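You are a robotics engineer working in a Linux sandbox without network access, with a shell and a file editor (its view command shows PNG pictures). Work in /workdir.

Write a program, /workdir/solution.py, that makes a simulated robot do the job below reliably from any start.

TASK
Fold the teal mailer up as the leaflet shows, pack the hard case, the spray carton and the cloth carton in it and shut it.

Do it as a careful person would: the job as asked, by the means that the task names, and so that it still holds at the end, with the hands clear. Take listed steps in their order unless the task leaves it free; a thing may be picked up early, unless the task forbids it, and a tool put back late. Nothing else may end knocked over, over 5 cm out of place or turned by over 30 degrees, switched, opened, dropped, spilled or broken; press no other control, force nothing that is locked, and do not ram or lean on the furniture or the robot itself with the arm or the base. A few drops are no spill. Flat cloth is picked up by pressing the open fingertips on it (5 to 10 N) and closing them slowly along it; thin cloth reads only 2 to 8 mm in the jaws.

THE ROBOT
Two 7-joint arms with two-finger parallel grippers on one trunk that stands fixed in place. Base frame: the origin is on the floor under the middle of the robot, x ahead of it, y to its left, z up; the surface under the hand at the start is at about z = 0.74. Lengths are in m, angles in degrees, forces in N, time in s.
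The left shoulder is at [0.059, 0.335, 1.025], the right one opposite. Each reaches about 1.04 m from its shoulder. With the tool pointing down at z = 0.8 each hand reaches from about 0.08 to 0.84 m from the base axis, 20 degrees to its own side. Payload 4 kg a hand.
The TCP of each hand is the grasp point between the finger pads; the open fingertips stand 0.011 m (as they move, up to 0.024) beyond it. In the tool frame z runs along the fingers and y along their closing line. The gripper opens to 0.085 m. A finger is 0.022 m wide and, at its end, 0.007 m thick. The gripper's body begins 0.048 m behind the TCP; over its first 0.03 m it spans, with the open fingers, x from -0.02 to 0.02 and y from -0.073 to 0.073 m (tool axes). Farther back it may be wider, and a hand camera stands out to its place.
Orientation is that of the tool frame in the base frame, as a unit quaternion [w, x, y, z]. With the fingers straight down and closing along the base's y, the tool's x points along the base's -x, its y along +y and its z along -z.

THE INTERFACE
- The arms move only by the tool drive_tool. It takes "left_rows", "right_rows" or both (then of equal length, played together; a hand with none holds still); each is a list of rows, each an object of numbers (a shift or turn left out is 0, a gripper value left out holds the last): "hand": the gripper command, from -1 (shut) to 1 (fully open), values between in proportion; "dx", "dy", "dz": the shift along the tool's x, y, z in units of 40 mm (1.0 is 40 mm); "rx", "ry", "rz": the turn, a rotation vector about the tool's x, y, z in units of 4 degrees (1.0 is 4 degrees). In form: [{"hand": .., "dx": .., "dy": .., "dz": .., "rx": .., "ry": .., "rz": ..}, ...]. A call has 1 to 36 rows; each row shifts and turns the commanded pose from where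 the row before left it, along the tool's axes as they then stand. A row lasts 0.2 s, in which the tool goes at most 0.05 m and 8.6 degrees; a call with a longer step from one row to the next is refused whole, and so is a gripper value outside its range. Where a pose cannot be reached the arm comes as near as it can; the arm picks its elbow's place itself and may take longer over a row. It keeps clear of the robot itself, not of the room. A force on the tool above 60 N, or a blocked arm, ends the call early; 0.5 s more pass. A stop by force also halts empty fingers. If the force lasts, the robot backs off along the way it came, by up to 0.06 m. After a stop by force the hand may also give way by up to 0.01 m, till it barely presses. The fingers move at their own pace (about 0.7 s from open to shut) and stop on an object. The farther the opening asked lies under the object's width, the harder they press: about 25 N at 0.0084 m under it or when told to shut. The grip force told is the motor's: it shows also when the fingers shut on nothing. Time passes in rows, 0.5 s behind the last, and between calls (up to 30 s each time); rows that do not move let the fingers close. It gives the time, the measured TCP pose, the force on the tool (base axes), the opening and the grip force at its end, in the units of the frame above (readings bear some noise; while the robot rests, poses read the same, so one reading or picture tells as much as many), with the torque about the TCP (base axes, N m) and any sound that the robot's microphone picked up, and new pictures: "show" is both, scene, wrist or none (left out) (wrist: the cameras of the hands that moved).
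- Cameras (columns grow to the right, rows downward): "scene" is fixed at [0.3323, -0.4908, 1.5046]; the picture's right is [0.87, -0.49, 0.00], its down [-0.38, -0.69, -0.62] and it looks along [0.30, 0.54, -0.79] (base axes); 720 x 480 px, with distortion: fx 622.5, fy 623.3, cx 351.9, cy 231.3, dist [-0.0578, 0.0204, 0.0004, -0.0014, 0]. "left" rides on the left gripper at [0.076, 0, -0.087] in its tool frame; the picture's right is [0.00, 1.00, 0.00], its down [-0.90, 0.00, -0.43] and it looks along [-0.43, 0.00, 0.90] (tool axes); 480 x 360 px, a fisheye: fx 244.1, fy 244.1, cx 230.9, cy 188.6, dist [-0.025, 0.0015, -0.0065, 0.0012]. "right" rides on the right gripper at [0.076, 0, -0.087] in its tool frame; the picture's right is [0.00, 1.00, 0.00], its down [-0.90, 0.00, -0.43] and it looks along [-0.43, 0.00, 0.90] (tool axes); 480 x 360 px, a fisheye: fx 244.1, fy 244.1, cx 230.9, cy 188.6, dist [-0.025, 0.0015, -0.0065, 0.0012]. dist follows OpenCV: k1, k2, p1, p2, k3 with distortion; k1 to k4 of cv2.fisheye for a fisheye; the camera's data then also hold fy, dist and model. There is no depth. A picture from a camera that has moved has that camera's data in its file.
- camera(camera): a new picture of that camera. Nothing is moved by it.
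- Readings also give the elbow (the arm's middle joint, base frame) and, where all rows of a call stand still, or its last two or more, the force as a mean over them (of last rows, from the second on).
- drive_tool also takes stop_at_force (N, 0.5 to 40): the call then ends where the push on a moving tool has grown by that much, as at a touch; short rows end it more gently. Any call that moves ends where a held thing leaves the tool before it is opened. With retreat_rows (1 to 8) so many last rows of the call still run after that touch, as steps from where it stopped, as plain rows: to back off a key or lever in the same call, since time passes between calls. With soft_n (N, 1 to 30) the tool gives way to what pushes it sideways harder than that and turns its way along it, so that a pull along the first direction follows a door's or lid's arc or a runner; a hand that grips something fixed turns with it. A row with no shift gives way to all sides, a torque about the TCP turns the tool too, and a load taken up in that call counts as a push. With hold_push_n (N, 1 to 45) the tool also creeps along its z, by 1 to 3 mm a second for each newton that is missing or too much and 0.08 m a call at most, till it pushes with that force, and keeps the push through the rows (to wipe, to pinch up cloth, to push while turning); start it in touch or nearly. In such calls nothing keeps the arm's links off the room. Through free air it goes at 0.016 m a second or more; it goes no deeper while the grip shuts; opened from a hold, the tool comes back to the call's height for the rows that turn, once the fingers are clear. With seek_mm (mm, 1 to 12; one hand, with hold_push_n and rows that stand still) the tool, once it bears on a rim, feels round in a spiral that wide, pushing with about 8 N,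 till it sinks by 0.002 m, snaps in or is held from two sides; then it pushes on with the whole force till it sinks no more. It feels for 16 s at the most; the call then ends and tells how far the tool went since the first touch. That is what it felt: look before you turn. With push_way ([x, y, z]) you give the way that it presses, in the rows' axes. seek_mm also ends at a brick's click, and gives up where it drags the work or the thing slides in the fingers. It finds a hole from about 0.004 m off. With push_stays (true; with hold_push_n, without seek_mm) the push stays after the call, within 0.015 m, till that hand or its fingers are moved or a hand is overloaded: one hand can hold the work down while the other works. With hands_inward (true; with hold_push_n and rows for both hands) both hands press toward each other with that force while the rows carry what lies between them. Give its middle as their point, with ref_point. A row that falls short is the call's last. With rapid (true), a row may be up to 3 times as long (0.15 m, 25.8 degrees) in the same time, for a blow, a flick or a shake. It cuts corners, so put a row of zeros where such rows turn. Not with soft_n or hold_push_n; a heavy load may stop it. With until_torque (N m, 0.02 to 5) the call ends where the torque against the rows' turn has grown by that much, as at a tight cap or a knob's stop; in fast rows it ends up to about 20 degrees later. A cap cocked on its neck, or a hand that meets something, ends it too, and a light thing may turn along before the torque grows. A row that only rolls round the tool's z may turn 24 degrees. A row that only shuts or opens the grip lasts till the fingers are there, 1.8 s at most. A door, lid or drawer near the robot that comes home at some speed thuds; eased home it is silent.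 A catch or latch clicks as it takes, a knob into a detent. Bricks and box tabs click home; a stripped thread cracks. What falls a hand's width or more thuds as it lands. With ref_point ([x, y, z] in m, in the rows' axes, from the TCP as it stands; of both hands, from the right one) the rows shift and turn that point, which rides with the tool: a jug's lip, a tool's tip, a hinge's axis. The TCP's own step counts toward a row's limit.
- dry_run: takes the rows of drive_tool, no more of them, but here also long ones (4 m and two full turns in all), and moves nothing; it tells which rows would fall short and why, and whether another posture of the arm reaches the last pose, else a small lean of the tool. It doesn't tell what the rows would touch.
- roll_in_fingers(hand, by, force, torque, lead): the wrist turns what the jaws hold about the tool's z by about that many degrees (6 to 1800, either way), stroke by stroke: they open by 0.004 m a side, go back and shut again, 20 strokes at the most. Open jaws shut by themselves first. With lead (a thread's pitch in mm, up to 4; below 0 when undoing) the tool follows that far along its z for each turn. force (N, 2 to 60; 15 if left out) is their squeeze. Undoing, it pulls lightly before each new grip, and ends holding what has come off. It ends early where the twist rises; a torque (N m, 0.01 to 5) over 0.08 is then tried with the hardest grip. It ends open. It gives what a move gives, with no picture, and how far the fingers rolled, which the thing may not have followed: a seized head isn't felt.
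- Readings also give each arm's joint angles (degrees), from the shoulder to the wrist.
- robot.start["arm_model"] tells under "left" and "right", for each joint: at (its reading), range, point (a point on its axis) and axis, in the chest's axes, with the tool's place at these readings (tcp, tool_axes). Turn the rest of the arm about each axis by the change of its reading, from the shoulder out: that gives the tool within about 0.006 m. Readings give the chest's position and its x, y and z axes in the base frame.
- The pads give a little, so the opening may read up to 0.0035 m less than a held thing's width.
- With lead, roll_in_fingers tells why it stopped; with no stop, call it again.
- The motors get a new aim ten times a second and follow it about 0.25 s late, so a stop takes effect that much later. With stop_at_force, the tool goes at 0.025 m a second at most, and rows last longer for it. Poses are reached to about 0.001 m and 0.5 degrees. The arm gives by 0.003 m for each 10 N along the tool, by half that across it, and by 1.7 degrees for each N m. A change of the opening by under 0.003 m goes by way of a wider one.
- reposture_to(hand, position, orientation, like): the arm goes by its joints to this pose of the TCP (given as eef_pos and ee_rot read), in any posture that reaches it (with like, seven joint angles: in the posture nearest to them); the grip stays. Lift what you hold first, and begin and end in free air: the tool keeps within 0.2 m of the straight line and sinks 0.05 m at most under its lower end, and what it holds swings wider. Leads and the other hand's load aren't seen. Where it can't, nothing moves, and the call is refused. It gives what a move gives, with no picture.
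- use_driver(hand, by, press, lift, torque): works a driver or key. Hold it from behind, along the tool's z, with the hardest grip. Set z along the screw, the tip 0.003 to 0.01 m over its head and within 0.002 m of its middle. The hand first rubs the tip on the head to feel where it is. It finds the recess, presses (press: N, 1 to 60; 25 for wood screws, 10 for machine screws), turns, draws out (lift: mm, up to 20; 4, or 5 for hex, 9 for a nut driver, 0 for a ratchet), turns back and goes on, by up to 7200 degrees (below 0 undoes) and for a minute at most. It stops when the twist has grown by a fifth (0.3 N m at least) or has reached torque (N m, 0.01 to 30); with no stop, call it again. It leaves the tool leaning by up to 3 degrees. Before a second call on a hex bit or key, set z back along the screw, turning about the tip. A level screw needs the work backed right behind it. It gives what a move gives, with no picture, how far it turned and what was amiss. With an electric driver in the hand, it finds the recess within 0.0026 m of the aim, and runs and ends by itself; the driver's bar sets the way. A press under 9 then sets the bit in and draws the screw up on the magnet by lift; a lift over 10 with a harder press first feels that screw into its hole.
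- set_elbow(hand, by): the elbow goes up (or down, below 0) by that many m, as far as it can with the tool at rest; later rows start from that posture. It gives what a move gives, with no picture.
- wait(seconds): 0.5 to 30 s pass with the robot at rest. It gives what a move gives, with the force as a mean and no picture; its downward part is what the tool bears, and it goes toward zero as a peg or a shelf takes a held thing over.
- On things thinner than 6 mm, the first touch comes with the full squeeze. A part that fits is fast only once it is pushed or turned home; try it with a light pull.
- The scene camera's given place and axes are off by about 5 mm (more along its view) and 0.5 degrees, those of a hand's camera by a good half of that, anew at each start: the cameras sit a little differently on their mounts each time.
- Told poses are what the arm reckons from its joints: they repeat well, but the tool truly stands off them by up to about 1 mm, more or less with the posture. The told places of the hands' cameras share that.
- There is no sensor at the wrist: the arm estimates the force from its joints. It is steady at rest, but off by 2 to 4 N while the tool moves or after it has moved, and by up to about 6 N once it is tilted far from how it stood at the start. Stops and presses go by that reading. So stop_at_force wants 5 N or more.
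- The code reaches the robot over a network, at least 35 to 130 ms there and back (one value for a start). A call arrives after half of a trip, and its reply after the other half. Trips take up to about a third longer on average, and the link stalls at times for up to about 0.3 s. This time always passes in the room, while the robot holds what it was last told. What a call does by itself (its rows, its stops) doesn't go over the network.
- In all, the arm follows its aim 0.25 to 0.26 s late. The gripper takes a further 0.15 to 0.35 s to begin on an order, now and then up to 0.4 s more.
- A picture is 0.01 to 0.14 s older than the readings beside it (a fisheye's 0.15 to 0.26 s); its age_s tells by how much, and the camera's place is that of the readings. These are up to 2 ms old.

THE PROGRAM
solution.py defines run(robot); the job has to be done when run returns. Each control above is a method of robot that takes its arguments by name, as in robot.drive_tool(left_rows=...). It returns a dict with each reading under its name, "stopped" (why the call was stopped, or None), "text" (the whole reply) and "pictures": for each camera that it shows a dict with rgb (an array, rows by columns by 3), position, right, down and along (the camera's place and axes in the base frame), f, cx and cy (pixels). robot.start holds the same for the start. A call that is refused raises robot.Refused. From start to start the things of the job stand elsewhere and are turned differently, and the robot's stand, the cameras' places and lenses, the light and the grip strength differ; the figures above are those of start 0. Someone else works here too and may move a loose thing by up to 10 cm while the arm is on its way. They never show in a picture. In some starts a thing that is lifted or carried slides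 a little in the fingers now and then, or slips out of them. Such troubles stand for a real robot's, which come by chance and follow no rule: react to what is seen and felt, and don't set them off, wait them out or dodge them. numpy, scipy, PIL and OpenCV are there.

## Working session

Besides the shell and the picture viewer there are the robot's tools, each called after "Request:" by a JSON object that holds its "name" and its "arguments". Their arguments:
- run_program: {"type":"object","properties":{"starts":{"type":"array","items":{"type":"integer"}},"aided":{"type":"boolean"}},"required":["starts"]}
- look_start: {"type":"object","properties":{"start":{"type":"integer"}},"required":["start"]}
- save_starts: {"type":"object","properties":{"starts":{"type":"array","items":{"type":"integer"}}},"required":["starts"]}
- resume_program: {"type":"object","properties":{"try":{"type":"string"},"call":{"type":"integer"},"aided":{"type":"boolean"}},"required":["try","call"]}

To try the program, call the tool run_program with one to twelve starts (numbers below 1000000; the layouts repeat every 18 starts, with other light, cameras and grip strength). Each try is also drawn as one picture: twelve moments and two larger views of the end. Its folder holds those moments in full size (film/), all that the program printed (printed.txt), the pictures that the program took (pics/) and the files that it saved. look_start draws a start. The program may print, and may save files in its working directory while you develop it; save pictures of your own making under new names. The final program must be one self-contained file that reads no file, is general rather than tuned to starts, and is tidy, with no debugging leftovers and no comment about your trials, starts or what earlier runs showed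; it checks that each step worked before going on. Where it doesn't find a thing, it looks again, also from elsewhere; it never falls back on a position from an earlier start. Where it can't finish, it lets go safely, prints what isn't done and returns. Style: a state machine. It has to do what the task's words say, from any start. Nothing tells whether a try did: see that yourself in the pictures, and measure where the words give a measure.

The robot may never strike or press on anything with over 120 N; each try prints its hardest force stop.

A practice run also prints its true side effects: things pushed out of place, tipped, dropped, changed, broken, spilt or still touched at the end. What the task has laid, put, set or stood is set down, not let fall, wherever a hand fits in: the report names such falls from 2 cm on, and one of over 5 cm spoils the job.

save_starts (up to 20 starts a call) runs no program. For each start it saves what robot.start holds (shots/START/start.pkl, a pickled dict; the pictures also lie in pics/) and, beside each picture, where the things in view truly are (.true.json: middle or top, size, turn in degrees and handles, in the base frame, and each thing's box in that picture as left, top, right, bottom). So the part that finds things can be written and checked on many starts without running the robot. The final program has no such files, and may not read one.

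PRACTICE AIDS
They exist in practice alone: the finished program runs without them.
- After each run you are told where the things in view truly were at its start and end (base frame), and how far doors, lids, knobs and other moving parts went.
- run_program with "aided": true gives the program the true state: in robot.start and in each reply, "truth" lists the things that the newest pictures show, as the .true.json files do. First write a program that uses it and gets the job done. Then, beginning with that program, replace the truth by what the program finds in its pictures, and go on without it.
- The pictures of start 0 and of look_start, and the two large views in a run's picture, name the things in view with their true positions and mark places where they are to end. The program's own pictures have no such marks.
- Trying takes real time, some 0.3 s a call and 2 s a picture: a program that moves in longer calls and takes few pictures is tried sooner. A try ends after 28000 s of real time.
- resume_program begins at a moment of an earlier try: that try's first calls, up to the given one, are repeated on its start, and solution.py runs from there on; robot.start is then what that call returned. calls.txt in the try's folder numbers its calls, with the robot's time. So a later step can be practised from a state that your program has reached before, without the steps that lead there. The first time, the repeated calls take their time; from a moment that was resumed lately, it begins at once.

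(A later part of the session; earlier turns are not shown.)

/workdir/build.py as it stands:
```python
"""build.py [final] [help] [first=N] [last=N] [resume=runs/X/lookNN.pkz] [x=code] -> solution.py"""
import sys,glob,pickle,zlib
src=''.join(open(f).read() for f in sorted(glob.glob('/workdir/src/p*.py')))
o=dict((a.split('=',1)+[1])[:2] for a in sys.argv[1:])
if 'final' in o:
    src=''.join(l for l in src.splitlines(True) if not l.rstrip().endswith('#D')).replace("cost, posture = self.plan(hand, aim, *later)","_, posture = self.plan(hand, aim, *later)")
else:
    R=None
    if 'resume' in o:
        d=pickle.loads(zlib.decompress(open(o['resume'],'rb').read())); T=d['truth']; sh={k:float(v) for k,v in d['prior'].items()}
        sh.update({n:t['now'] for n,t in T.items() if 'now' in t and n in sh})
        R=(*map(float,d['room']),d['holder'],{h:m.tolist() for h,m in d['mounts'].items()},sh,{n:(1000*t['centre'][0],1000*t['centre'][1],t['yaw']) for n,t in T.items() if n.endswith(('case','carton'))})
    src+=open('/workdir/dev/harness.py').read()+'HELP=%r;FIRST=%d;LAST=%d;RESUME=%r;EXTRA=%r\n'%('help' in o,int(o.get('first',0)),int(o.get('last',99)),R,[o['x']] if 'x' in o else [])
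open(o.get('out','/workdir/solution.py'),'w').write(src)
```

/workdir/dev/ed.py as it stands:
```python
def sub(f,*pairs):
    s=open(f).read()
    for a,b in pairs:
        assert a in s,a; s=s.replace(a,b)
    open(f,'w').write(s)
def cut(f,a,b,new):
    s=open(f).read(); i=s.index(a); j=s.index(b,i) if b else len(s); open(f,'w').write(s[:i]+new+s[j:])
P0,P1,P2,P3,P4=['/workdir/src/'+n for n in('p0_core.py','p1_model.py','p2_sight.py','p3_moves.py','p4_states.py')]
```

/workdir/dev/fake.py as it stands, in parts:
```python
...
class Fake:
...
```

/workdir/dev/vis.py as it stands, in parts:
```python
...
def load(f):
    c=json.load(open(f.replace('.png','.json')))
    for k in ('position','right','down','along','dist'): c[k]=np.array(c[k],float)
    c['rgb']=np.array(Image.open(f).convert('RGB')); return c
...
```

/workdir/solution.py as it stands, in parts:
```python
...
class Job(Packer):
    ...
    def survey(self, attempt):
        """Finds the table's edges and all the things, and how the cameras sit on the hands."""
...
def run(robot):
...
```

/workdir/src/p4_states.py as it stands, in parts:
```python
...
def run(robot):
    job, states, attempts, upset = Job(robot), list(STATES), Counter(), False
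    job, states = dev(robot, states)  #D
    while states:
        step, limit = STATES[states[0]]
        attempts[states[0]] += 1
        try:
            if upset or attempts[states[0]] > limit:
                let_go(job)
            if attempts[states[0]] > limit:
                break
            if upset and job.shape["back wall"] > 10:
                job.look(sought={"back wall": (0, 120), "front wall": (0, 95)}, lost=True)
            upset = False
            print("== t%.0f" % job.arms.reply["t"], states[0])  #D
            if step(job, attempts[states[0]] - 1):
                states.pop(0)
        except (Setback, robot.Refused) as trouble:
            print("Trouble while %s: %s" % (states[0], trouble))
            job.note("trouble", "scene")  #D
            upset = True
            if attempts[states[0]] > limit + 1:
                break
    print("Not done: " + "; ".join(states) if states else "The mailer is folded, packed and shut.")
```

Request:
{"name": "run_program", "arguments": {"starts": [6,1,0,9], "aided": true}}

```text
start 6: the program crashed; ended at 0 s after 0 calls; force stops 0; side effects: none; picture: runs/051_start6/film.png
truly, at the start (base frame, m): teal mailer middle [0.55, -0.012, 0.741], turned -74.0 degrees; hard case middle [0.498, 0.383, 0.757], turned 43.0 degrees; teal mailer inside top [0.554, -0.01, 0.743], turned -74.0 degrees; spray carton middle [0.504, -0.275, 0.751], turned 76.0 degrees; cloth carton middle [0.727, -0.183, 0.749], turned -158.0 degrees; teal mailer left inner wall middle [0.492, 0.184, 0.741], turned to 0.0 degrees (shut 90.0, open 0.0); teal mailer left wall top middle [0.502, 0.151, 0.741], turned to 0.0 degrees (shut 90.0, open 0.0); teal mailer left back ear middle [0.598, 0.133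, 0.741], turned to 0.0 degrees (shut 90.0, open 0.0); teal mailer left outer wall middle [0.512, 0.118, 0.741], turned to -0.0 degrees (shut 90.0, open 0.0); teal mailer left lid wing middle [0.685, 0.148, 0.741], turned to 0.0 degrees (shut 90.0, open 0.0); teal mailer right front ear middle [0.502, -0.156, 0.741], turned to -0.0 degrees (shut 90.0, open 0.0); teal mailer right wall top middle [0.598, -0.175, 0.741], turned to 0.0 degrees (shut 90.0, open 0.0); teal mailer right outer wall middle [0.588, -0.141, 0.741], turned to -0.0 degrees (shut 90.0, open 0.0); teal mailer right inner wall middle [0.608, -0.207, 0.741], turned to 0.0 degrees (shut 90.0, open 0.0); teal mailer front wall middle [0.466, -0.036, 0.741], turned to 0.0 degrees (shut 90.0, open 0.0); teal mailer left front ear middle [0.431, 0.084, 0.741], turned to -0.0 degrees (shut 90.0, open 0.0)
truly, at the end (base frame, m): teal mailer middle [0.55, -0.012, 0.741], turned -74.0 degrees; hard case middle [0.498, 0.383, 0.757], turned 43.0 degrees; teal mailer inside top [0.554, -0.01, 0.743], turned -74.0 degrees; spray carton middle [0.504, -0.275, 0.751], turned 76.0 degrees; cloth carton middle [0.727, -0.183, 0.749], turned -158.0 degrees; teal mailer left inner wall middle [0.492, 0.184, 0.741], turned to 0.0 degrees (shut 90.0, open 0.0); teal mailer left wall top middle [0.502, 0.151, 0.741], turned to 0.0 degrees (shut 90.0, open 0.0); teal mailer left back ear middle [0.598, 0.133, 0.741], turned to 0.0 degrees (shut 90.0, open 0.0); teal mailer left outer wall middle [0.512, 0.118, 0.741], turned to -0.0 degrees (shut 90.0, open 0.0); teal mailer left lid wing middle [0.685, 0.148, 0.741], turned to 0.0 degrees (shut 90.0, open 0.0); teal mailer right front ear middle [0.502, -0.156,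 0.741], turned to -0.0 degrees (shut 90.0, open 0.0); teal mailer right wall top middle [0.598, -0.175, 0.741], turned to 0.0 degrees (shut 90.0, open 0.0); teal mailer right outer wall middle [0.588, -0.141, 0.741], turned to -0.0 degrees (shut 90.0, open 0.0); teal mailer right inner wall middle [0.608, -0.207, 0.741], turned to 0.0 degrees (shut 90.0, open 0.0); teal mailer front wall middle [0.466, -0.036, 0.741], turned to 0.0 degrees (shut 90.0, open 0.0); teal mailer left front ear middle [0.431, 0.084, 0.741], turned to -0.0 degrees (shut 90.0, open 0.0)
truly, parts that move: teal mailer left inner wall turns from 90 (shut) to 0 (open) degrees: 0 at the start, 0 to 0 on the way, 0 at the end; teal mailer left wall top turns from 90 (shut) to 0 (open) degrees: 0 at the start, 0 to 0 on the way, 0 at the end; teal mailer left back ear turns from 90 (shut) to 0 (open) degrees: 0 at the start, 0 to 0 on the way, 0 at the end; teal mailer left outer wall turns from 90 (shut) to 0 (open) degrees: -0 at the start, -0 to -0 on the way, -0 at the end; teal mailer left lid wing turns from 90 (shut) to 0 (open) degrees: 0 at the start, 0 to 0 on the way, 0 at the end; teal mailer right front ear turns from 90 (shut) to 0 (open) degrees: -0 at the start, -0 to -0 on the way, -0 at the end; teal mailer right wall top turns from 90 (shut) to 0 (open) degrees: 0 at the start, 0 to 0 on the way, 0 at the end; teal mailer right outer wall turns from 90 (shut) to 0 (open) degrees: -0 at the start, -0 to -0 on the way, -0 at the end
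Traceback (most recent call last):
  File "solution.py", line 1383, in run
    job, states = dev(robot, states)  #D
                  ~~~^^^^^^^^^^^^^^^
  File "solution.py", line 1447, in dev
    j = getattr(robot, 'job', Dev)(robot)
TypeError: Robot.__getattr__.<locals>.call() takes 0 positional arguments but 1 was given

start 1: the program crashed; ended at 0 s after 0 calls; force stops 0; side effects: none; picture: runs/051_start1/film.png
truly, at the start (base frame, m): teal mailer middle [0.423, 0.081, 0.741], turned -90.0 degrees; hard case middle [0.364, 0.371, 0.757], turned 36.0 degrees; teal mailer inside top [0.427, 0.081, 0.743], turned -90.0 degrees; spray carton middle [0.346, -0.208, 0.751], turned -154.0 degrees; cloth carton middle [0.519, -0.213, 0.749], turned -80.0 degrees; worn wheel middle [0.528, -0.345, 0.754], turned -50.0 degrees; teal mailer left inner wall middle [0.424, 0.285, 0.741], turned to 0.0 degrees (shut 90.0, open 0.0); teal mailer left wall top middle [0.424, 0.25, 0.741], turned to 0.0 degrees (shut 90.0, open 0.0); teal mailer left outer wall middle [0.424, 0.216, 0.741], turned to -0.0 degrees (shut 90.0, open 0.0); teal mailer right inner wall middle [0.423, -0.124, 0.741], turned to 0.0 degrees (shut 90.0, open 0.0); teal mailer left back ear middle [0.51, 0.205, 0.741], turned to 0.0 degrees (shut 90.0, open 0.0); hand nut middle [0.473, -0.49, 0.878], turned -90.0 degrees; clamp flange middle [0.473, -0.49, 0.859], turned -90.0 degrees; teal mailer right wall top middle [0.423, -0.089, 0.741], turned to 0.0 degrees (shut 90.0, open 0.0); teal mailer right back ear middle [0.51, -0.045, 0.741], turned to 0.0 degrees (shut 90.0, open 0.0); new wheel middle [0.473, -0.49, 0.84], turned -90.0 degrees
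truly, at the end (base frame, m): teal mailer middle [0.423, 0.081, 0.741], turned -90.0 degrees; hard case middle [0.364, 0.371, 0.757], turned 36.0 degrees; teal mailer inside top [0.427, 0.081, 0.743], turned -90.0 degrees; spray carton middle [0.346, -0.208, 0.751], turned -154.0 degrees; cloth carton middle [0.519, -0.213, 0.749], turned -80.0 degrees; worn wheel middle [0.528, -0.345, 0.754], turned -50.0 degrees; teal mailer left inner wall middle [0.424, 0.285, 0.741], turned to 0.0 degrees (shut 90.0, open 0.0); teal mailer left wall top middle [0.424, 0.25, 0.741], turned to 0.0 degrees (shut 90.0, open 0.0); teal mailer left outer wall middle [0.424, 0.216, 0.741], turned to -0.0 degrees (shut 90.0, open 0.0); teal mailer right inner wall middle [0.423, -0.124, 0.741], turned to 0.0 degrees (shut 90.0, open 0.0); teal mailer left back ear middle [0.51, 0.205, 0.741], turned to 0.0 degrees (shut 90.0, open 0.0); hand nut middle [0.473, -0.49, 0.878], turned -90.0 degrees; clamp flange middle [0.473, -0.49, 0.859], turned -90.0 degrees; teal mailer right wall top middle [0.423, -0.089, 0.741], turned to 0.0 degrees (shut 90.0, open 0.0); teal mailer right back ear middle [0.51, -0.045, 0.741], turned to 0.0 degrees (shut 90.0, open 0.0); new wheel middle [0.473, -0.49, 0.84], turned -90.0 degrees
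truly, parts that move: teal mailer left inner wall turns from 90 (shut) to 0 (open) degrees: 0 at the start, 0 to 0 on the way, 0 at the end; teal mailer left wall top turns from 90 (shut) to 0 (open) degrees: 0 at the start, 0 to 0 on the way, 0 at the end; teal mailer left outer wall turns from 90 (shut) to 0 (open) degrees: -0 at the start, -0 to -0 on the way, -0 at the end; teal mailer right inner wall turns from 90 (shut) to 0 (open) degrees: 0 at the start, 0 to 0 on the way, 0 at the end; teal mailer left back ear turns from 90 (shut) to 0 (open) degrees: 0 at the start, 0 to 0 on the way, 0 at the end; teal mailer right wall top turns from 90 (shut) to 0 (open) degrees: 0 at the start, 0 to 0 on the way, 0 at the end; teal mailer right back ear turns from 90 (shut) to 0 (open) degrees: 0 at the start, 0 to 0 on the way, 0 at the end
Traceback (most recent call last):
  File "solution.py", line 1383, in run
    job, states = dev(robot, states)  #D
                  ~~~^^^^^^^^^^^^^^^
  File "solution.py", line 1447, in dev
    j = getattr(robot, 'job', Dev)(robot)
TypeError: Robot.__getattr__.<locals>.call() takes 0 positional arguments but 1 was given

start 0: the program crashed; ended at 0 s after 0 calls; force stops 0; side effects: none; picture: runs/051_start0/film.png
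truly, at the start (base frame, m): teal mailer middle [0.573, 0.109, 0.741], turned 72.0 degrees; hard case middle [0.595, 0.381, 0.757], turned -149.0 degrees; teal mailer inside top [0.569, 0.11, 0.743], turned 72.0 degrees; spray carton middle [0.339, -0.098, 0.751], turned 63.0 degrees; cloth carton middle [0.479, -0.204, 0.749], turned -47.0 degrees; teal mailer left inner wall middle [0.509, -0.085, 0.741], turned to 0.0 degrees (shut 90.0, open 0.0); teal mailer left wall top middle [0.52, -0.052, 0.741], turned to 0.0 degrees (shut 90.0, open 0.0); teal mailer left outer wall middle [0.531, -0.019, 0.741], turned to -0.0 degrees (shut 90.0, open 0.0); teal mailer left front ear middle [0.616, -0.037, 0.741], turned to -0.0 degrees (shut 90.0, open 0.0); teal mailer right back ear middle [0.53, 0.255, 0.741], turned to 0.0 degrees (shut 90.0, open 0.0); teal mailer right lid wing middle [0.443, 0.273, 0.741], turned to 0.0 degrees (shut 90.0, open 0.0); teal mailer back wall middle [0.489, 0.137, 0.741], turned to -0.0 degrees (shut 90.0, open 0.0); teal mailer left back ear middle [0.451, 0.017, 0.741], turned to 0.0 degrees (shut 90.0, open 0.0); teal mailer lid middle [0.407, 0.164, 0.741], turned to -0.0 degrees (shut 90.0, open 0.0); teal mailer right outer wall middle [0.616, 0.237, 0.741], turned to -0.0 degrees (shut 90.0, open 0.0); teal mailer right wall top middle [0.626, 0.27, 0.741], turned to 0.0 degrees (shut 90.0, open 0.0)
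truly, at the end (base frame, m): teal mailer middle [0.573, 0.109, 0.741], turned 72.0 degrees; hard case middle [0.595, 0.381, 0.757], turned -149.0 degrees; teal mailer inside top [0.569, 0.11, 0.743], turned 72.0 degrees; spray carton middle [0.339, -0.098, 0.751], turned 63.0 degrees; cloth carton middle [0.479, -0.204, 0.749], turned -47.0 degrees; teal mailer left inner wall middle [0.509, -0.085, 0.741], turned to 0.0 degrees (shut 90.0, open 0.0); teal mailer left wall top middle [0.52, -0.052, 0.741], turned to 0.0 degrees (shut 90.0, open 0.0); teal mailer left outer wall middle [0.531, -0.019, 0.741], turned to -0.0 degrees (shut 90.0, open 0.0); teal mailer left front ear middle [0.616, -0.037, 0.741], turned to -0.0 degrees (shut 90.0, open 0.0); teal mailer right back ear middle [0.53, 0.255, 0.741], turned to 0.0 degrees (shut 90.0, open 0.0); teal mailer right lid wing middle [0.443, 0.273, 0.741], turned to 0.0 degrees (shut 90.0, open 0.0); teal mailer back wall middle [0.489, 0.137, 0.741], turned to -0.0 degrees (shut 90.0, open 0.0); teal mailer left back ear middle [0.451, 0.017, 0.741], turned to 0.0 degrees (shut 90.0, open 0.0); teal mailer lid middle [0.407, 0.164, 0.741], turned to -0.0 degrees (shut 90.0, open 0.0); teal mailer right outer wall middle [0.616, 0.237, 0.741], turned to -0.0 degrees (shut 90.0, open 0.0); teal mailer right wall top middle [0.626, 0.27, 0.741], turned to 0.0 degrees (shut 90.0, open 0.0)
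truly, parts that move: teal mailer left inner wall turns from 90 (shut) to 0 (open) degrees: 0 at the start, 0 to 0 on the way, 0 at the end; teal mailer left wall top turns from 90 (shut) to 0 (open) degrees: 0 at the start, 0 to 0 on the way, 0 at the end; teal mailer left outer wall turns from 90 (shut) to 0 (open) degrees: -0 at the start, -0 to -0 on the way, -0 at the end; teal mailer left front ear turns from 90 (shut) to 0 (open) degrees: -0 at the start, -0 to -0 on the way, -0 at the end; teal mailer right back ear turns from 90 (shut) to 0 (open) degrees: 0 at the start, 0 to 0 on the way, 0 at the end; teal mailer right lid wing turns from 90 (shut) to 0 (open) degrees: 0 at the start, 0 to 0 on the way, 0 at the end; teal mailer back wall turns from 90 (shut) to 0 (open) degrees: -0 at the start, -0 to -0 on the way, -0 at the end; teal mailer left back ear turns from 90 (shut) to 0 (open) degrees: 0 at the start, 0 to 0 on the way, 0 at the end
Traceback (most recent call last):
  File "solution.py", line 1383, in run
    job, states = dev(robot, states)  #D
                  ~~~^^^^^^^^^^^^^^^
  File "solution.py", line 1447, in dev
    j = getattr(robot, 'job', Dev)(robot)
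TypeError: Robot.__getattr__.<locals>.call() takes 0 positional arguments but 1 was given

start 9: the program crashed; ended at 0 s after 0 calls; force stops 0; side effects: none; picture: runs/051_start9/film.png
truly, at the start (base frame, m): teal mailer middle [0.539, 0.206, 0.741], turned -159.0 degrees; hard case middle [0.518, 0.518, 0.757], turned 21.0 degrees; teal mailer inside top [0.541, 0.202, 0.743], turned -159.0 degrees; spray carton middle [0.483, -0.116, 0.751], turned -82.0 degrees; cloth carton middle [0.494, -0.235, 0.749], turned 20.0 degrees; teal mailer right lid wing middle [0.494, 0.002, 0.741], turned to 0.0 degrees (shut 90.0, open 0.0); hand nut middle [0.573, -0.39, 0.878], turned -90.0 degrees; clamp flange middle [0.573, -0.39, 0.859], turned -90.0 degrees; teal mailer right back ear middle [0.453, 0.08, 0.741], turned to 0.0 degrees (shut 90.0, open 0.0); teal mailer tuck flap middle [0.631, -0.034, 0.741], turned to -0.0 degrees (shut 90.0, open 0.0); teal mailer front wall middle [0.508, 0.288, 0.741], turned to 0.0 degrees (shut 90.0, open 0.0); new wheel middle [0.573, -0.39, 0.84], turned -90.0 degrees; worn wheel middle [0.628, -0.245, 0.754], turned -50.0 degrees; teal mailer left front ear middle [0.625, 0.332, 0.741], turned to -0.0 degrees (shut 90.0, open 0.0); teal mailer lid middle [0.601, 0.043, 0.741], turned to -0.0 degrees (shut 90.0, open 0.0); polishing wheel middle [0.573, -0.39, 0.812], turned -90.0 degrees
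truly, at the end (base frame, m): teal mailer middle [0.539, 0.206, 0.741], turned -159.0 degrees; hard case middle [0.518, 0.518, 0.757], turned 21.0 degrees; teal mailer inside top [0.541, 0.202, 0.743], turned -159.0 degrees; spray carton middle [0.483, -0.116, 0.751], turned -82.0 degrees; cloth carton middle [0.494, -0.235, 0.749], turned 20.0 degrees; teal mailer right lid wing middle [0.494, 0.002, 0.741], turned to 0.0 degrees (shut 90.0, open 0.0); hand nut middle [0.573, -0.39, 0.878], turned -90.0 degrees; clamp flange middle [0.573, -0.39, 0.859], turned -90.0 degrees; teal mailer right back ear middle [0.453, 0.08, 0.741], turned to 0.0 degrees (shut 90.0, open 0.0); teal mailer tuck flap middle [0.631, -0.034, 0.741], turned to -0.0 degrees (shut 90.0, open 0.0); teal mailer front wall middle [0.508, 0.288, 0.741], turned to 0.0 degrees (shut 90.0, open 0.0); new wheel middle [0.573, -0.39, 0.84], turned -90.0 degrees; worn wheel middle [0.628, -0.245, 0.754], turned -50.0 degrees; teal mailer left front ear middle [0.625, 0.332, 0.741], turned to -0.0 degrees (shut 90.0, open 0.0); teal mailer lid middle [0.601, 0.043, 0.741], turned to -0.0 degrees (shut 90.0, open 0.0); polishing wheel middle [0.573, -0.39, 0.812], turned -90.0 degrees
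truly, parts that move: teal mailer right lid wing turns from 90 (shut) to 0 (open) degrees: 0 at the start, 0 to 0 on the way, 0 at the end; teal mailer right back ear turns from 90 (shut) to 0 (open) degrees: 0 at the start, 0 to 0 on the way, 0 at the end; teal mailer tuck flap turns from 90 (shut) to 0 (open) degrees: -0 at the start, -0 to -0 on the way, -0 at the end; teal mailer front wall turns from 90 (shut) to 0 (open) degrees: 0 at the start, 0 to 0 on the way, 0 at the end; teal mailer left front ear turns from 90 (shut) to 0 (open) degrees: -0 at the start, -0 to -0 on the way, -0 at the end; teal mailer lid turns from 90 (shut) to 0 (open) degrees: -0 at the start, -0 to -0 on the way, -0 at the end
Traceback (most recent call last):
  File "solution.py", line 1383, in run
    job, states = dev(robot, states)  #D
                  ~~~^^^^^^^^^^^^^^^
  File "solution.py", line 1447, in dev
    j = getattr(robot, 'job', Dev)(robot)
TypeError: Robot.__getattr__.<locals>.call() takes 0 positional arguments but 1 was given
```

```bash
cd /workdir && sed -i "s/getattr(robot, 'job', Dev)/vars(robot).get('job', Dev)/" dev/harness.py && python3 build.py help last=5 && cat > dev/smoke.py <<'E'
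"""runs the dev build on the fake robot with recorded pictures: only looks for crashes"""
import sys,os,pickle; sys.path[:0]=['/workdir','/workdir/dev']
import solution as S, fake
st=int(sys.argv[1]); R=pickle.load(open(f'/workdir/runs/050_start{st}/survey.pkl','rb'))
class F(fake.Fake):
    k=0
    def tell(s,*a): pass
    def check(s,m): pass
    def drive_tool(s,**kw):
        r=fake.Fake.drive_tool(s,**kw)
        if 'show' in kw: r.update({k:R[1+s.k%2][k] for k in('pictures','truth')}); s.k+=1
        return r
os.chdir('/tmp'); S.run(F(st))
E
time python3 dev/smoke.py 1 | head -30
```

```text
== t0 finding the things
survey q0.90 E247 M39
== t6 laying the blank straight
  cloth carton s0.70 [ 517. -213.   99.] err [-2.  0. -1.] 
  spray carton s0.48 [ 350. -211.   27.] err [ 4. -3.  1.] 
hover q0.96 [-0.1  0.1 -0.1]
look3 t61 q0.96 x423 y81 yaw-90 | err 
== t61 laying the blank straight
  spray carton s0.48 [ 351. -211.   27.] err [ 5. -3.  1.] 
  cloth carton s0.70 [ 517. -213.   99.] err [-2.  0. -1.] 
hover q0.85 [ 0.1 -0.1  0. ]
look6 t132 q0.85  | err 
== t132 laying the blank straight
  cloth carton s0.70 [ 517. -213.   99.] err [-2.  0. -1.] 
  spray carton s0.48 [ 350. -211.   27.] err [ 4. -3.  1.] 
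hover q0.96 [-0.   0.1 -0. ]
look9 t200 q0.96  | err 
== t200 laying the blank straight
  spray carton s0.48 [ 351. -211.   27.] err [ 5. -3.  1.] 
  cloth carton s0.70 [ 517. -213.   99.] err [-2.  0. -1.] 
hover q0.84 [ 0.1 -0.1  0. ]
look12 t271 q0.85  | err 
== t271 laying the blank straight
  cloth carton s0.70 [ 517. -213.   99.] err [-2.  0. -1.] 
  spray carton s0.48 [ 350. -211.   27.] err [ 4. -3.  1.] 
hover q0.96 [-0.   0.1 -0. ]
look15 t339 q0.96  | err 
== t339 laying the blank straight
  spray carton s0.48 [ 351. -211.   27.] err [ 5. -3.  1.] 
  cloth carton s0.70 [ 517. -213.   99.] err [-2.  0. -1.] 
real	0m21.931s
user	0m21.875s
sys	0m0.230s
```

```bash
cd /workdir && python3 - <<'E'
import sys,re; sys.path.insert(0,'dev')
from ed import *
sub(P4,("""        attempts[states[0]] += 1
""","""        attempts[states[0]] += 1
        if attempts[states[0]] > PATIENCE + 2 * states[0].startswith("lay"): break  #D
"""))
sub('build.py',("'HELP=%r;","'PATIENCE=%s;'%o.get('tries',2)+'HELP=%r;"))
E
python3 build.py help && python3 dev/dry.py 6
```

```text
6 400 0 t680 
```

Request:
{"name": "run_program", "arguments": {"starts": [6,1,0,9], "aided": true}}

```text
start 6: the program ran to its end; ended at 134 s after 48 calls; force stops 0; side effects: none; picture: runs/052_start6/film.png
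truly, at the start (base frame, m): teal mailer middle [0.55, -0.012, 0.741], turned -74.0 degrees; hard case middle [0.498, 0.383, 0.757], turned 43.0 degrees; teal mailer inside top [0.554, -0.01, 0.743], turned -74.0 degrees; spray carton middle [0.504, -0.275, 0.751], turned 76.0 degrees; cloth carton middle [0.727, -0.183, 0.749], turned -158.0 degrees; teal mailer left inner wall middle [0.492, 0.184, 0.741], turned to 0.0 degrees (shut 90.0, open 0.0); teal mailer left wall top middle [0.502, 0.151, 0.741], turned to 0.0 degrees (shut 90.0, open 0.0); teal mailer left back ear middle [0.598, 0.133, 0.741], turned to 0.0 degrees (shut 90.0, open 0.0); teal mailer left outer wall middle [0.512, 0.118, 0.741], turned to -0.0 degrees (shut 90.0, open 0.0); teal mailer left lid wing middle [0.685, 0.148, 0.741], turned to 0.0 degrees (shut 90.0, open 0.0); teal mailer right front ear middle [0.502, -0.156, 0.741], turned to -0.0 degrees (shut 90.0, open 0.0); teal mailer right wall top middle [0.598, -0.175, 0.741], turned to 0.0 degrees (shut 90.0, open 0.0); teal mailer right outer wall middle [0.588, -0.141, 0.741], turned to -0.0 degrees (shut 90.0, open 0.0); teal mailer right inner wall middle [0.608, -0.207, 0.741], turned to 0.0 degrees (shut 90.0, open 0.0); teal mailer front wall middle [0.466, -0.036, 0.741], turned to 0.0 degrees (shut 90.0, open 0.0); teal mailer left front ear middle [0.431, 0.084, 0.741], turned to -0.0 degrees (shut 90.0, open 0.0)
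truly, at the end (base frame, m): teal mailer middle [0.46, 0.002, 0.742], turned -90.0 degrees; hard case middle [0.498, 0.383, 0.757], turned 43.0 degrees; teal mailer inside top [0.464, 0.002, 0.743], turned -90.0 degrees; spray carton middle [0.46, -0.346, 0.751], turned 90.0 degrees; cloth carton middle [0.727, -0.183, 0.749], turned -158.0 degrees; teal mailer right front ear middle [0.374, -0.124, 0.742], turned to 0.8 degrees (shut 90.0, open 0.0); teal mailer left inner wall middle [0.458, 0.206, 0.742], turned to 0.0 degrees (shut 90.0, open 0.0); teal mailer left wall top middle [0.458, 0.171, 0.742], turned to 0.0 degrees (shut 90.0, open 0.0); teal mailer left outer wall middle [0.459, 0.137, 0.742], turned to -0.0 degrees (shut 90.0, open 0.0); teal mailer right outer wall middle [0.461, -0.133, 0.742], turned to 0.1 degrees (shut 90.0, open 0.0); teal mailer right wall top middle [0.461, -0.168, 0.742], turned to 0.3 degrees (shut 90.0, open 0.0); teal mailer right inner wall middle [0.461, -0.203, 0.742], turned to 0.0 degrees (shut 90.0, open 0.0); teal mailer left back ear middle [0.545, 0.127, 0.742], turned to 0.1 degrees (shut 90.0, open 0.0); teal mailer front wall middle [0.372, 0.001, 0.742], turned to 0.7 degrees (shut 90.0, open 0.0); teal mailer left front ear middle [0.372, 0.126, 0.742], turned to -0.0 degrees (shut 90.0, open 0.0); teal mailer right back ear middle [0.547, -0.123, 0.742], turned to 0.0 degrees (shut 90.0, open 0.0)
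truly, parts that move: teal mailer left inner wall turns from 90 (shut) to 0 (open) degrees: 0 at the start, 0 to 0 on the way, 0 at the end; teal mailer left wall top turns from 90 (shut) to 0 (open) degrees: 0 at the start, 0 to 0.1 on the way, 0 at the end; teal mailer left back ear turns from 90 (shut) to 0 (open) degrees: 0 at the start, 0 to 0.3 on the way, 0.1 at the end; teal mailer left outer wall turns from 90 (shut) to 0 (open) degrees: -0 at the start, -0 to 0.1 on the way, -0 at the end; teal mailer left lid wing turns from 90 (shut) to 0 (open) degrees: 0 at the start, 0 to 0.3 on the way, 0.3 at the end; teal mailer right front ear turns from 90 (shut) to 0 (open) degrees: -0 at the start, -0 to 0.8 on the way, 0.8 at the end; teal mailer right wall top turns from 90 (shut) to 0 (open) degrees: 0 at the start, 0 to 0.3 on the way, 0.3 at the end; teal mailer right outer wall turns from 90 (shut) to 0 (open) degrees: -0 at the start, -0 to 0.1 on the way, 0.1 at the end
== t0 finding the things
survey q0.99 E398 M38
== t6 laying the blank straight
  spray carton s0.77 [ 503. -274.   76.] err [-1.  1.  0.] 
hover q0.84 [-0.8  0.5  0.1]
look2 t42 q0.96 x484 y-12 yaw-63 | err x-2.0
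== t42 laying the blank straight
hover q0.83 [-0.2  0.3 -0. ]
look3 t69 q0.97 x455 y-1 yaw-72 | err x-1.2
== t69 laying the blank straight
hover q0.81 [-0.1  0.8 -0.2]
Trouble while laying the blank straight: stopped in row 11 (left hand): the arm was blocked; the commanded pose is now the measured one
  trouble x443 y9 yaw-82
== t100 laying the blank straight
hover q0.80 [-0.   0.7 -0.2]
Trouble while laying the blank straight: stopped in row 11 (left hand): the arm was blocked; the commanded pose is now the measured one
  trouble x460 y2 yaw-90
Not done: laying the blank straight; creasing the back wall; raising the front wall; standing the back wall up; folding the left ears in; folding the right ears in; locking the right side; locking the left side; folding the lid's left wing; folding the lid's right wing; folding the tuck flap; packing the hard case; making room for the cartons; packing the spray carton; packing the cloth carton; shutting the lid

start 1: the program ran to its end; ended at 67 s after 33 calls; force stops 0; side effects: none; picture: runs/052_start1/film.png
truly, at the start (base frame, m): teal mailer middle [0.423, 0.081, 0.741], turned -90.0 degrees; hard case middle [0.364, 0.371, 0.757], turned 36.0 degrees; teal mailer inside top [0.427, 0.081, 0.743], turned -90.0 degrees; spray carton middle [0.346, -0.208, 0.751], turned -154.0 degrees; cloth carton middle [0.519, -0.213, 0.749], turned -80.0 degrees; worn wheel middle [0.528, -0.345, 0.754], turned -50.0 degrees; teal mailer left inner wall middle [0.424, 0.285, 0.741], turned to 0.0 degrees (shut 90.0, open 0.0); teal mailer left wall top middle [0.424, 0.25, 0.741], turned to 0.0 degrees (shut 90.0, open 0.0); teal mailer left outer wall middle [0.424, 0.216, 0.741], turned to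 -0.0 degrees (shut 90.0, open 0.0); teal mailer right inner wall middle [0.423, -0.124, 0.741], turned to 0.0 degrees (shut 90.0, open 0.0); teal mailer left back ear middle [0.51, 0.205, 0.741], turned to 0.0 degrees (shut 90.0, open 0.0); hand nut middle [0.473, -0.49, 0.878], turned -90.0 degrees; clamp flange middle [0.473, -0.49, 0.859], turned -90.0 degrees; teal mailer right wall top middle [0.423, -0.089, 0.741], turned to 0.0 degrees (shut 90.0, open 0.0); teal mailer right back ear middle [0.51, -0.045, 0.741], turned to 0.0 degrees (shut 90.0, open 0.0); new wheel middle [0.473, -0.49, 0.84], turned -90.0 degrees
truly, at the end (base frame, m): teal mailer middle [0.326, 0.04, 0.742], turned -89.0 degrees; hard case middle [0.364, 0.371, 0.757], turned 36.0 degrees; teal mailer inside top [0.33, 0.04, 0.743], turned -89.0 degrees; spray carton middle [0.345, -0.344, 0.751], turned -89.0 degrees; cloth carton middle [0.415, -0.318, 0.749], turned 0.0 degrees; teal mailer right wall top middle [0.328, -0.13, 0.742], turned to 0.0 degrees (shut 90.0, open 0.0); teal mailer right inner wall middle [0.329, -0.164, 0.742], turned to 0.0 degrees (shut 90.0, open 0.0); teal mailer right outer wall middle [0.328, -0.095, 0.742], turned to 0.0 degrees (shut 90.0, open 0.0); teal mailer right front ear middle [0.241, -0.086, 0.742], turned to 0.3 degrees (shut 90.0, open 0.0); teal mailer left wall top middle [0.324, 0.209, 0.742], turned to 0.0 degrees (shut 90.0, open 0.0); teal mailer left outer wall middle [0.324, 0.175, 0.742], turned to 0.0 degrees (shut 90.0, open 0.0); teal mailer left inner wall middle [0.323, 0.244, 0.742], turned to 0.0 degrees (shut 90.0, open 0.0); teal mailer right back ear middle [0.414, -0.084, 0.742], turned to 0.0 degrees (shut 90.0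, open 0.0); teal mailer left back ear middle [0.411, 0.166, 0.742], turned to 0.2 degrees (shut 90.0, open 0.0); teal mailer left front ear middle [0.238, 0.163, 0.742], turned to 0.0 degrees (shut 90.0, open 0.0); teal mailer front wall middle [0.238, 0.038, 0.741], turned to -0.0 degrees (shut 90.0, open 0.0)
truly, parts that move: teal mailer left inner wall turns from 90 (shut) to 0 (open) degrees: 0 at the start, 0 to 0 on the way, 0 at the end; teal mailer left wall top turns from 90 (shut) to 0 (open) degrees: 0 at the start, 0 to 0 on the way, 0 at the end; teal mailer left outer wall turns from 90 (shut) to 0 (open) degrees: -0 at the start, -0 to -0 on the way, 0 at the end; teal mailer right inner wall turns from 90 (shut) to 0 (open) degrees: 0 at the start, 0 to 0 on the way, 0 at the end; teal mailer left back ear turns from 90 (shut) to 0 (open) degrees: 0 at the start, 0 to 0.2 on the way, 0.2 at the end; teal mailer right wall top turns from 90 (shut) to 0 (open) degrees: 0 at the start, 0 to 0 on the way, 0 at the end; teal mailer right back ear turns from 90 (shut) to 0 (open) degrees: 0 at the start, 0 to 0 on the way, 0 at the end; teal mailer left lid wing turns from 90 (shut) to 0 (open) degrees: 0 at the start, 0 to 0.1 on the way, 0.1 at the end
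== t0 finding the things
survey q0.99 E247 M39
== t6 laying the blank straight
  cloth carton s0.78 [ 518. -214.  100.] err [-1. -1.  0.] 
  spray carton s0.78 [ 345. -209.   26.] err [-1. -1.  0.] 
hover q0.83 [ 0.5  1.  -0.2]
Trouble while laying the blank straight: the left hand fell short by 34 mm
  trouble R e[0,-18,-30] g0.0 x326 y40 yaw-89
Trouble while laying the blank straight: the left hand fell short by 15 mm
  trouble R e[1,-20,-27] g14.8 
Trouble while laying the blank straight: the right hand fell short by 31 mm
  trouble L e[0,0,-5] g30.0 
Trouble while laying the blank straight: the right hand fell short by 18 mm
  trouble L e[-1,-1,5] g44.9 
Not done: laying the blank straight; creasing the back wall; raising the front wall; standing the back wall up; folding the left ears in; folding the right ears in; locking the right side; locking the left side; folding the lid's left wing; folding the lid's right wing; folding the tuck flap; packing the hard case; making room for the cartons; packing the spray carton; packing the cloth carton; shutting the lid

start 0: the program ran to its end; ended at 915 s after 362 calls; force stops 0; side effects: none; picture: runs/052_start0/film.png
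truly, at the start (base frame, m): teal mailer middle [0.573, 0.109, 0.741], turned 72.0 degrees; hard case middle [0.595, 0.381, 0.757], turned -149.0 degrees; teal mailer inside top [0.569, 0.11, 0.743], turned 72.0 degrees; spray carton middle [0.339, -0.098, 0.751], turned 63.0 degrees; cloth carton middle [0.479, -0.204, 0.749], turned -47.0 degrees; teal mailer left inner wall middle [0.509, -0.085, 0.741], turned to 0.0 degrees (shut 90.0, open 0.0); teal mailer left wall top middle [0.52, -0.052, 0.741], turned to 0.0 degrees (shut 90.0, open 0.0); teal mailer left outer wall middle [0.531, -0.019, 0.741], turned to -0.0 degrees (shut 90.0, open 0.0); teal mailer left front ear middle [0.616, -0.037, 0.741], turned to -0.0 degrees (shut 90.0, open 0.0); teal mailer right back ear middle [0.53, 0.255, 0.741], turned to 0.0 degrees (shut 90.0, open 0.0); teal mailer right lid wing middle [0.443, 0.273, 0.741], turned to 0.0 degrees (shut 90.0, open 0.0); teal mailer back wall middle [0.489, 0.137, 0.741], turned to -0.0 degrees (shut 90.0, open 0.0); teal mailer left back ear middle [0.451, 0.017, 0.741], turned to 0.0 degrees (shut 90.0, open 0.0); teal mailer lid middle [0.407, 0.164, 0.741], turned to -0.0 degrees (shut 90.0, open 0.0); teal mailer right outer wall middle [0.616, 0.237, 0.741], turned to -0.0 degrees (shut 90.0, open 0.0); teal mailer right wall top middle [0.626, 0.27, 0.741], turned to 0.0 degrees (shut 90.0, open 0.0)
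truly, at the end (base frame, m): teal mailer middle [0.414, -0.024, 0.741], turned -94.0 degrees; spray carton middle [0.391, -0.057, 0.754], turned 86.0 degrees; cloth carton middle [0.392, 0.022, 0.752], turned 88.0 degrees; teal mailer right lid wing middle [0.409, -0.115, 0.831], turned to 90.3 degrees (shut 90.0, open 0.0); teal mailer tuck flap middle [0.37, -0.021, 0.88], turned to 64.6 degrees (shut 90.0, open 0.0); teal mailer left lid wing middle [0.421, 0.064, 0.831], turned to 100.9 degrees (shut 90.0, open 0.0); teal mailer right wall top middle [0.407, -0.124, 0.805], turned to 89.5 degrees (shut 90.0, open 0.0); teal mailer left wall top middle [0.421, 0.076, 0.804], turned to 90.5 degrees (shut 90.0, open 0.0); teal mailer right front ear middle [0.372, -0.121, 0.774], turned to 89.5 degrees (shut 90.0, open 0.0); teal mailer lid middle [0.433, -0.025, 0.846], turned to 39.5 degrees (shut 90.0, open 0.0); teal mailer right outer wall middle [0.406, -0.127, 0.773], turned to 89.6 degrees (shut 90.0, open 0.0); teal mailer left outer wall middle [0.421, 0.08, 0.773], turned to 89.6 degrees (shut 90.0, open 0.0); teal mailer front wall middle [0.354, -0.019, 0.773], turned to 84.1 degrees (shut 90.0, open 0.0); teal mailer back wall middle [0.469, -0.027, 0.773], turned to 91.2 degrees (shut 90.0, open 0.0); hand nut middle [0.523, -0.49, 0.878], turned -90.0 degrees; clamp flange middle [0.523, -0.49, 0.859], turned -90.0 degrees
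truly, parts that move: teal mailer left inner wall turns from 90 (shut) to 0 (open) degrees: 0 at the start, 0 to 99.7 on the way, 88.8 at the end; teal mailer left wall top turns from 90 (shut) to 0 (open) degrees: 0 at the start, -0.7 to 98.9 on the way, 90.5 at the end; teal mailer left outer wall turns from 90 (shut) to 0 (open) degrees: -0 at the start, -1.9 to 90.4 on the way, 89.6 at the end; teal mailer left front ear turns from 90 (shut) to 0 (open) degrees: -0 at the start, -0 to 152.7 on the way, 89.5 at the end; teal mailer right back ear turns from 90 (shut) to 0 (open) degrees: 0 at the start, -77.6 to 158.6 on the way, 89.5 at the end; teal mailer right lid wing turns from 90 (shut) to 0 (open) degrees: 0 at the start, 0 to 155.2 on the way, 90.3 at the end; teal mailer back wall turns from 90 (shut) to 0 (open) degrees: -0 at the start, -0.3 to 162 on the way, 91.2 at the end; teal mailer left back ear turns from 90 (shut) to 0 (open) degrees: 0 at the start, -77.6 to 157.1 on the way, 89.5 at the end
click
  squeezed LWT91
look21 t576 q0.56  | err RWT-8 RIW+8 RBE+6 BW+3 LIW+9 x+6.3
== t576 folding the lid's left wing
  flap held LLW157 L-4 x508
  flap free BW91 L-2 LLW94
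look22 t601 q0.64  | err RWT-8 RIW+7 RBE+6 LIW+9 x+7.1 yaw-1.3
== t601 folding the lid's left wing
  flap held LLW169
  flap free LLW101
look23 t628 q0.60  | err FW-5 RWT-8 RIW+7 RBE+6 LIW+9 x+5.4
== t628 folding the lid's right wing
look24 t653 q0.60 x456 y-16 | err LWT-9 LIW+8 LOW+7 RIW+7 RWT-8 x+8.3
  flap held RLW155 L-4 x458
  flap free L-1 RLW92
look25 t679 q0.63  | err LWT-9 LIW+8 LOW+7 RIW+7 x+7.3
== t679 folding the tuck flap
  tuck pinched R e[0,0,-1] g3.1 
  tuck bent R e[0,4,11] g5.3 TF115 L-58 BW84
  tuck free TF62 L-30 BW86
look26 t703 q0.68 LIW89 | err LWT-9 RWT-8 LOW+7 LIW+8 RIW+7 RBE+6 x+7.6
== t703 packing the hard case
  hard case s0.87 [519. 395.  90.] err [-1.  2.  0.] 
look28 t735 q0.62 y-20 | err RWT-8 LWT-9 RIW+7 LOW+7 LIW+8 RBE+6 x+8.3
  hard case s0.79 [-3.   1.   2.7] err [-2.  -0.6  1. ] 
== t735 making room for the cartons
  pushed R e[0,0,5] g0.0 
look30 t757 q0.61  | err RWT-8 LWT-9 LOW+7 RIW+7 LIW+8 RBE+6 x+8.1
  hard case s0.84 [13.6 27.2  0.8] err [-2.  2.  1.] 
== t757 packing the spray carton
  spray carton s0.82 [ 341. -346.   91.] err [ 1. -2.  1.] 
look33 t780 q0.66  | err RWT-8 LWT-9 LOW+7 RIW+7 LIW+8 RBE+6 x+7.2
  spray carton s0.76 [ 33.2 -21.6  -0.4] err [0.  1.4 0. ] 
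== t780 packing the cloth carton
  cloth carton s0.79 [ 441. -322.    1.] err [ 1. -2.  1.] 
look36 t803 q0.50  | err RWT-8 LWT-9 LOW+7 RIW+7 LIW+8 RBE+6 x+7.7
  cloth carton s0.59 [-42.6 -26.7   1.9] err [-1.   1.5  1. ] 
== t803 shutting the lid
  lid 20 L e[1,0,5] g0.0 L23 BW91
  lid 42 L e[1,0,5] g0.0 L39
  curled L e[1,0,6] g0.0 TF110 L46
  entered L e[1,0,5] g0.0 R e[-1,0,1] g45.6 TF105 L65
  lid 80 L e[1,0,5] g0.0 R e[0,11,9] g74.4 TF100 FW84
  down L e[1,0,5] g0.0 R e[-1,17,23] g78.7 
  front pushed L e[-1,-9,2] g0.0 R e[-2,17,24] g78.7 RLW90 x461 yaw-94
look38 t858 q0.50 TF64 L40 x435 y-23 | err TF+25 RWT-8 LWT-9 LOW+7 LIW+8
== t858 shutting the lid
  lid 20 L e[0,1,5] g0.0 
  lid 42 L e[0,1,5] g0.0 
  curled L e[1,1,5] g0.0 TF110 L48
  entered L e[1,1,5] g0.0 R e[0,2,2] g43.1 TF107 L65
  lid 80 L e[0,1,5] g0.0 R e[0,13,9] g74.1 TF100
  down L e[0,1,5] g0.0 R e[0,17,23] g79.7 
  front pushed L e[-2,-9,2] g0.0 R e[-1,19,23] g79.7 x439 yaw-96
look39 t915 q0.49 TF65 L40 x414 yaw-94 | err TF+25 RWT-7 LWT-9 L+11 LOW+7 LIW+8 FW+5 BW-11 x-13.2 y+2.1
Not done: shutting the lid

start 9: the program ran to its end; ended at 188 s after 61 calls; force stops 0; side effects: none; picture: runs/052_start9/film.png
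truly, at the start (base frame, m): teal mailer middle [0.539, 0.206, 0.741], turned -159.0 degrees; hard case middle [0.518, 0.518, 0.757], turned 21.0 degrees; teal mailer inside top [0.541, 0.202, 0.743], turned -159.0 degrees; spray carton middle [0.483, -0.116, 0.751], turned -82.0 degrees; cloth carton middle [0.494, -0.235, 0.749], turned 20.0 degrees; teal mailer right lid wing middle [0.494, 0.002, 0.741], turned to 0.0 degrees (shut 90.0, open 0.0); hand nut middle [0.573, -0.39, 0.878], turned -90.0 degrees; clamp flange middle [0.573, -0.39, 0.859], turned -90.0 degrees; teal mailer right back ear middle [0.453, 0.08, 0.741], turned to 0.0 degrees (shut 90.0, open 0.0); teal mailer tuck flap middle [0.631, -0.034, 0.741], turned to -0.0 degrees (shut 90.0, open 0.0); teal mailer front wall middle [0.508, 0.288, 0.741], turned to 0.0 degrees (shut 90.0, open 0.0); new wheel middle [0.573, -0.39, 0.84], turned -90.0 degrees; worn wheel middle [0.628, -0.245, 0.754], turned -50.0 degrees; teal mailer left front ear middle [0.625, 0.332, 0.741], turned to -0.0 degrees (shut 90.0, open 0.0); teal mailer lid middle [0.601, 0.043, 0.741], turned to -0.0 degrees (shut 90.0, open 0.0); polishing wheel middle [0.573, -0.39, 0.812], turned -90.0 degrees
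truly, at the end (base frame, m): teal mailer middle [0.391, 0.162, 0.742], turned -104.0 degrees; hard case middle [0.518, 0.518, 0.757], turned 21.0 degrees; teal mailer inside top [0.395, 0.161, 0.743], turned -104.0 degrees; spray carton middle [0.394, -0.245, 0.751], turned -90.0 degrees; cloth carton middle [0.494, -0.264, 0.749], turned 0.0 degrees; teal mailer right inner wall middle [0.341, -0.036, 0.742], turned to 0.0 degrees (shut 90.0, open 0.0); teal mailer left front ear middle [0.337, 0.304, 0.741], turned to 0.0 degrees (shut 90.0, open 0.0); teal mailer right wall top middle [0.35, -0.003, 0.742], turned to 0.0 degrees (shut 90.0, open 0.0); teal mailer right outer wall middle [0.358, 0.031, 0.742], turned to -0.0 degrees (shut 90.0, open 0.0); teal mailer right front ear middle [0.277, 0.061, 0.741], turned to 0.0 degrees (shut 90.0, open 0.0); teal mailer left outer wall middle [0.423, 0.293, 0.742], turned to -0.0 degrees (shut 90.0, open 0.0); teal mailer left wall top middle [0.432, 0.327, 0.742], turned to 0.3 degrees (shut 90.0, open 0.0); teal mailer front wall middle [0.306, 0.183, 0.741], turned to -0.2 degrees (shut 90.0, open 0.0); teal mailer left inner wall middle [0.44, 0.36, 0.742], turned to -0.0 degrees (shut 90.0, open 0.0); teal mailer right back ear middle [0.445, 0.02, 0.742], turned to 0.1 degrees (shut 90.0, open 0.0); teal mailer left back ear middle [0.505, 0.262, 0.742], turned to 0.1 degrees (shut 90.0, open 0.0)
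truly, parts that move: teal mailer right lid wing turns from 90 (shut) to 0 (open) degrees: 0 at the start, 0 to 0.1 on the way, 0 at the end; teal mailer right back ear turns from 90 (shut) to 0 (open) degrees: 0 at the start, 0 to 0.1 on the way, 0.1 at the end; teal mailer tuck flap turns from 90 (shut) to 0 (open) degrees: -0 at the start, -0 to 0.1 on the way, 0.1 at the end; teal mailer front wall turns from 90 (shut) to 0 (open) degrees: 0 at the start, -0.3 to 0 on the way, -0.2 at the end; teal mailer left front ear turns from 90 (shut) to 0 (open) degrees: -0 at the start, -0 to 0.1 on the way, 0 at the end; teal mailer lid turns from 90 (shut) to 0 (open) degrees: -0 at the start, -0 to -0 on the way, -0 at the end; teal mailer right front ear turns from 90 (shut) to 0 (open) degrees: -0 at the start, -0 to -0 on the way, 0 at the end; teal mailer right outer wall turns from 90 (shut) to 0 (open) degrees: -0 at the start, -0 to -0 on the way, -0 at the end
== t0 finding the things
survey q0.98 E349 M138
== t22 laying the blank straight
  cloth carton s0.71 [ 496. -235.   20.] err [2. 0. 0.] 
  spray carton s0.84 [ 484. -115.   98.] err [1. 1. 0.] 
hover q0.95 [ 0.2  0.4 -0. ]
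look3 t87 q0.98 x482 y211 yaw-138 | err x-2.3
== t87 laying the blank straight
hover q0.82 [-0.9  0.3  0.2]
look4 t116 q0.93 x427 y192 yaw-118 | err x-1.3 y+1.2
== t116 laying the blank straight
hover q0.78 [ 1.6 -0.6 -0.4]
look5 t163 q0.83 x404 y175 yaw-109 | err FW-5
== t163 laying the blank straight
hover q0.50 [-0.2 -0.2  0.4]
look6 t188 q0.98 x391 y162 yaw-104 | err x-1.2
Not done: laying the blank straight; creasing the back wall; raising the front wall; standing the back wall up; folding the left ears in; folding the right ears in; locking the right side; locking the left side; folding the lid's left wing; folding the lid's right wing; folding the tuck flap; packing the hard case; making room for the cartons; packing the spray carton; packing the cloth carton; shutting the lid
```

```bash
cd /workdir; awk '/^look21/{exit}{print}' runs/052_start0/printed.txt; ls runs/052_start6 runs/052_start6/pics | head -40 | tr '\n' ' '
```

```text
== t0 finding the things
survey q0.99 E298 M39
== t6 laying the blank straight
  hard case s0.91 [594. 380.  31.] err [-1. -1.  0.] 
  cloth carton s0.72 [ 479. -204.  133.] err [0. 0. 0.] 
  spray carton s0.85 [339. -98.  63.] err [0. 0. 0.] 
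hover q0.85 [-0.1 -0.5 -0.1]
== t85 laying the blank straight
hover q0.80 [-1.4 -1.3  0.2]
look4 t117 q0.93 x378 y38 yaw-89 | err 
== t117 laying the blank straight
hover q0.69 [-1.1 -0.   0.1]
look5 t144 q0.96  | err 
look6 t144 q0.96  | err x-1.9
E297
== t144 creasing the back wall
  tipped FW-3 x374 tilt15
  held L e[0,1,13] g0.0 FW1 L8 BW12 x377 tilt0
  back free L e[0,1,13] g0.0 BW40 L1
look7 t185 q0.98  | err x-1.9
== t185 raising the front wall
repose right 216 True raise_front
  pinched L e[0,2,14] g0.0 R e[1,1,1] g3.1 FW52
look8 t213 q0.83 FW89 | err x-1.3
look9 t233 q0.98 FW49 x488 y-49 yaw-92 | err 
== t233 standing the back wall up
  back deep L e[-1,1,13] g85.9 R e[0,6,11] g0.0 BW162 LBE-78 RBE-78 x486
look10 t293 q0.80  | err 
== t293 folding the left ears in
look11 t312 q0.57 FW90 BW96 RBE-44 x506 y-47 yaw-90 | err BW+3 RBE+44 x+7.3
  flap held LBE157 BW85
  flap free LBE93
  flap held LFE153 LBE101
look12 t360 q0.55 LFE91 LBE93 | err BW+2 LFE-105 x+1.8
== t360 folding the right ears in
look13 t383 q0.44 BW88 y15 | err BW+2 x+7.3
  flap held RBE159 BW86
  flap held RFE152 RBE102
look14 t431 q0.82 RFE90 RBE94 | err 
== t431 locking the right side
look15 t451 q0.70  | err FW-4
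  squared BW89
look16 t460 q0.72  | err FW-5
  up RWT78 RIW12 ROW90
  down RIW58 RWT99
  squeezed RIW100 RWT79 RBE90
  pecked R e[0,0,13] g10.9 RIW88 RWT93 heard: click,click
  squeezed RWT90
look17 t505 q0.59 BW87 L-1 | err BW-2 RIW+8 x-1.5
== t505 locking the left side
look18 t522 q0.63 y-65 | err RWT-8 RIW+8 RBE+6 x-2.1
  side raised RIW89
look19 t541 q0.63  | err RWT-8 RIW+8 RBE+6 x-2.4 y+1.3
  squared BW89 L1
look20 t549 q0.62  | err RWT-8 RIW+8 RBE+6 x-2.8
repose left 188 False latch
  up LWT78 LIW12 LOW90
  down LIW59 LWT99 LBE90
  squeezed LIW100 LWT80
  pecked L e[0,-1,12] g10.5 LIW87 LWT93 heard: click,click
  squeezed LWT91
runs/052_start6: calls.txt film film.png look01.pkz look02.pkz look03.pkz pics printed.txt solution.py  runs/052_start6/pics: 000_left.json 000_left.png 000_right.json 000_right.png 000_scene.json 000_scene.png 001_left.json 001_left.png 001_right.json 001_right.png 002_left.json 002_left.png 002_right.json 002_right.png 005_right.json 005_right.png 018_left.json 018_left.png 018_right.json 018_right.png 022_left.json 022_left.png 022_right.json 022_right.png 023_left.json 023_left.png 023_right.json 023_right.png 
```

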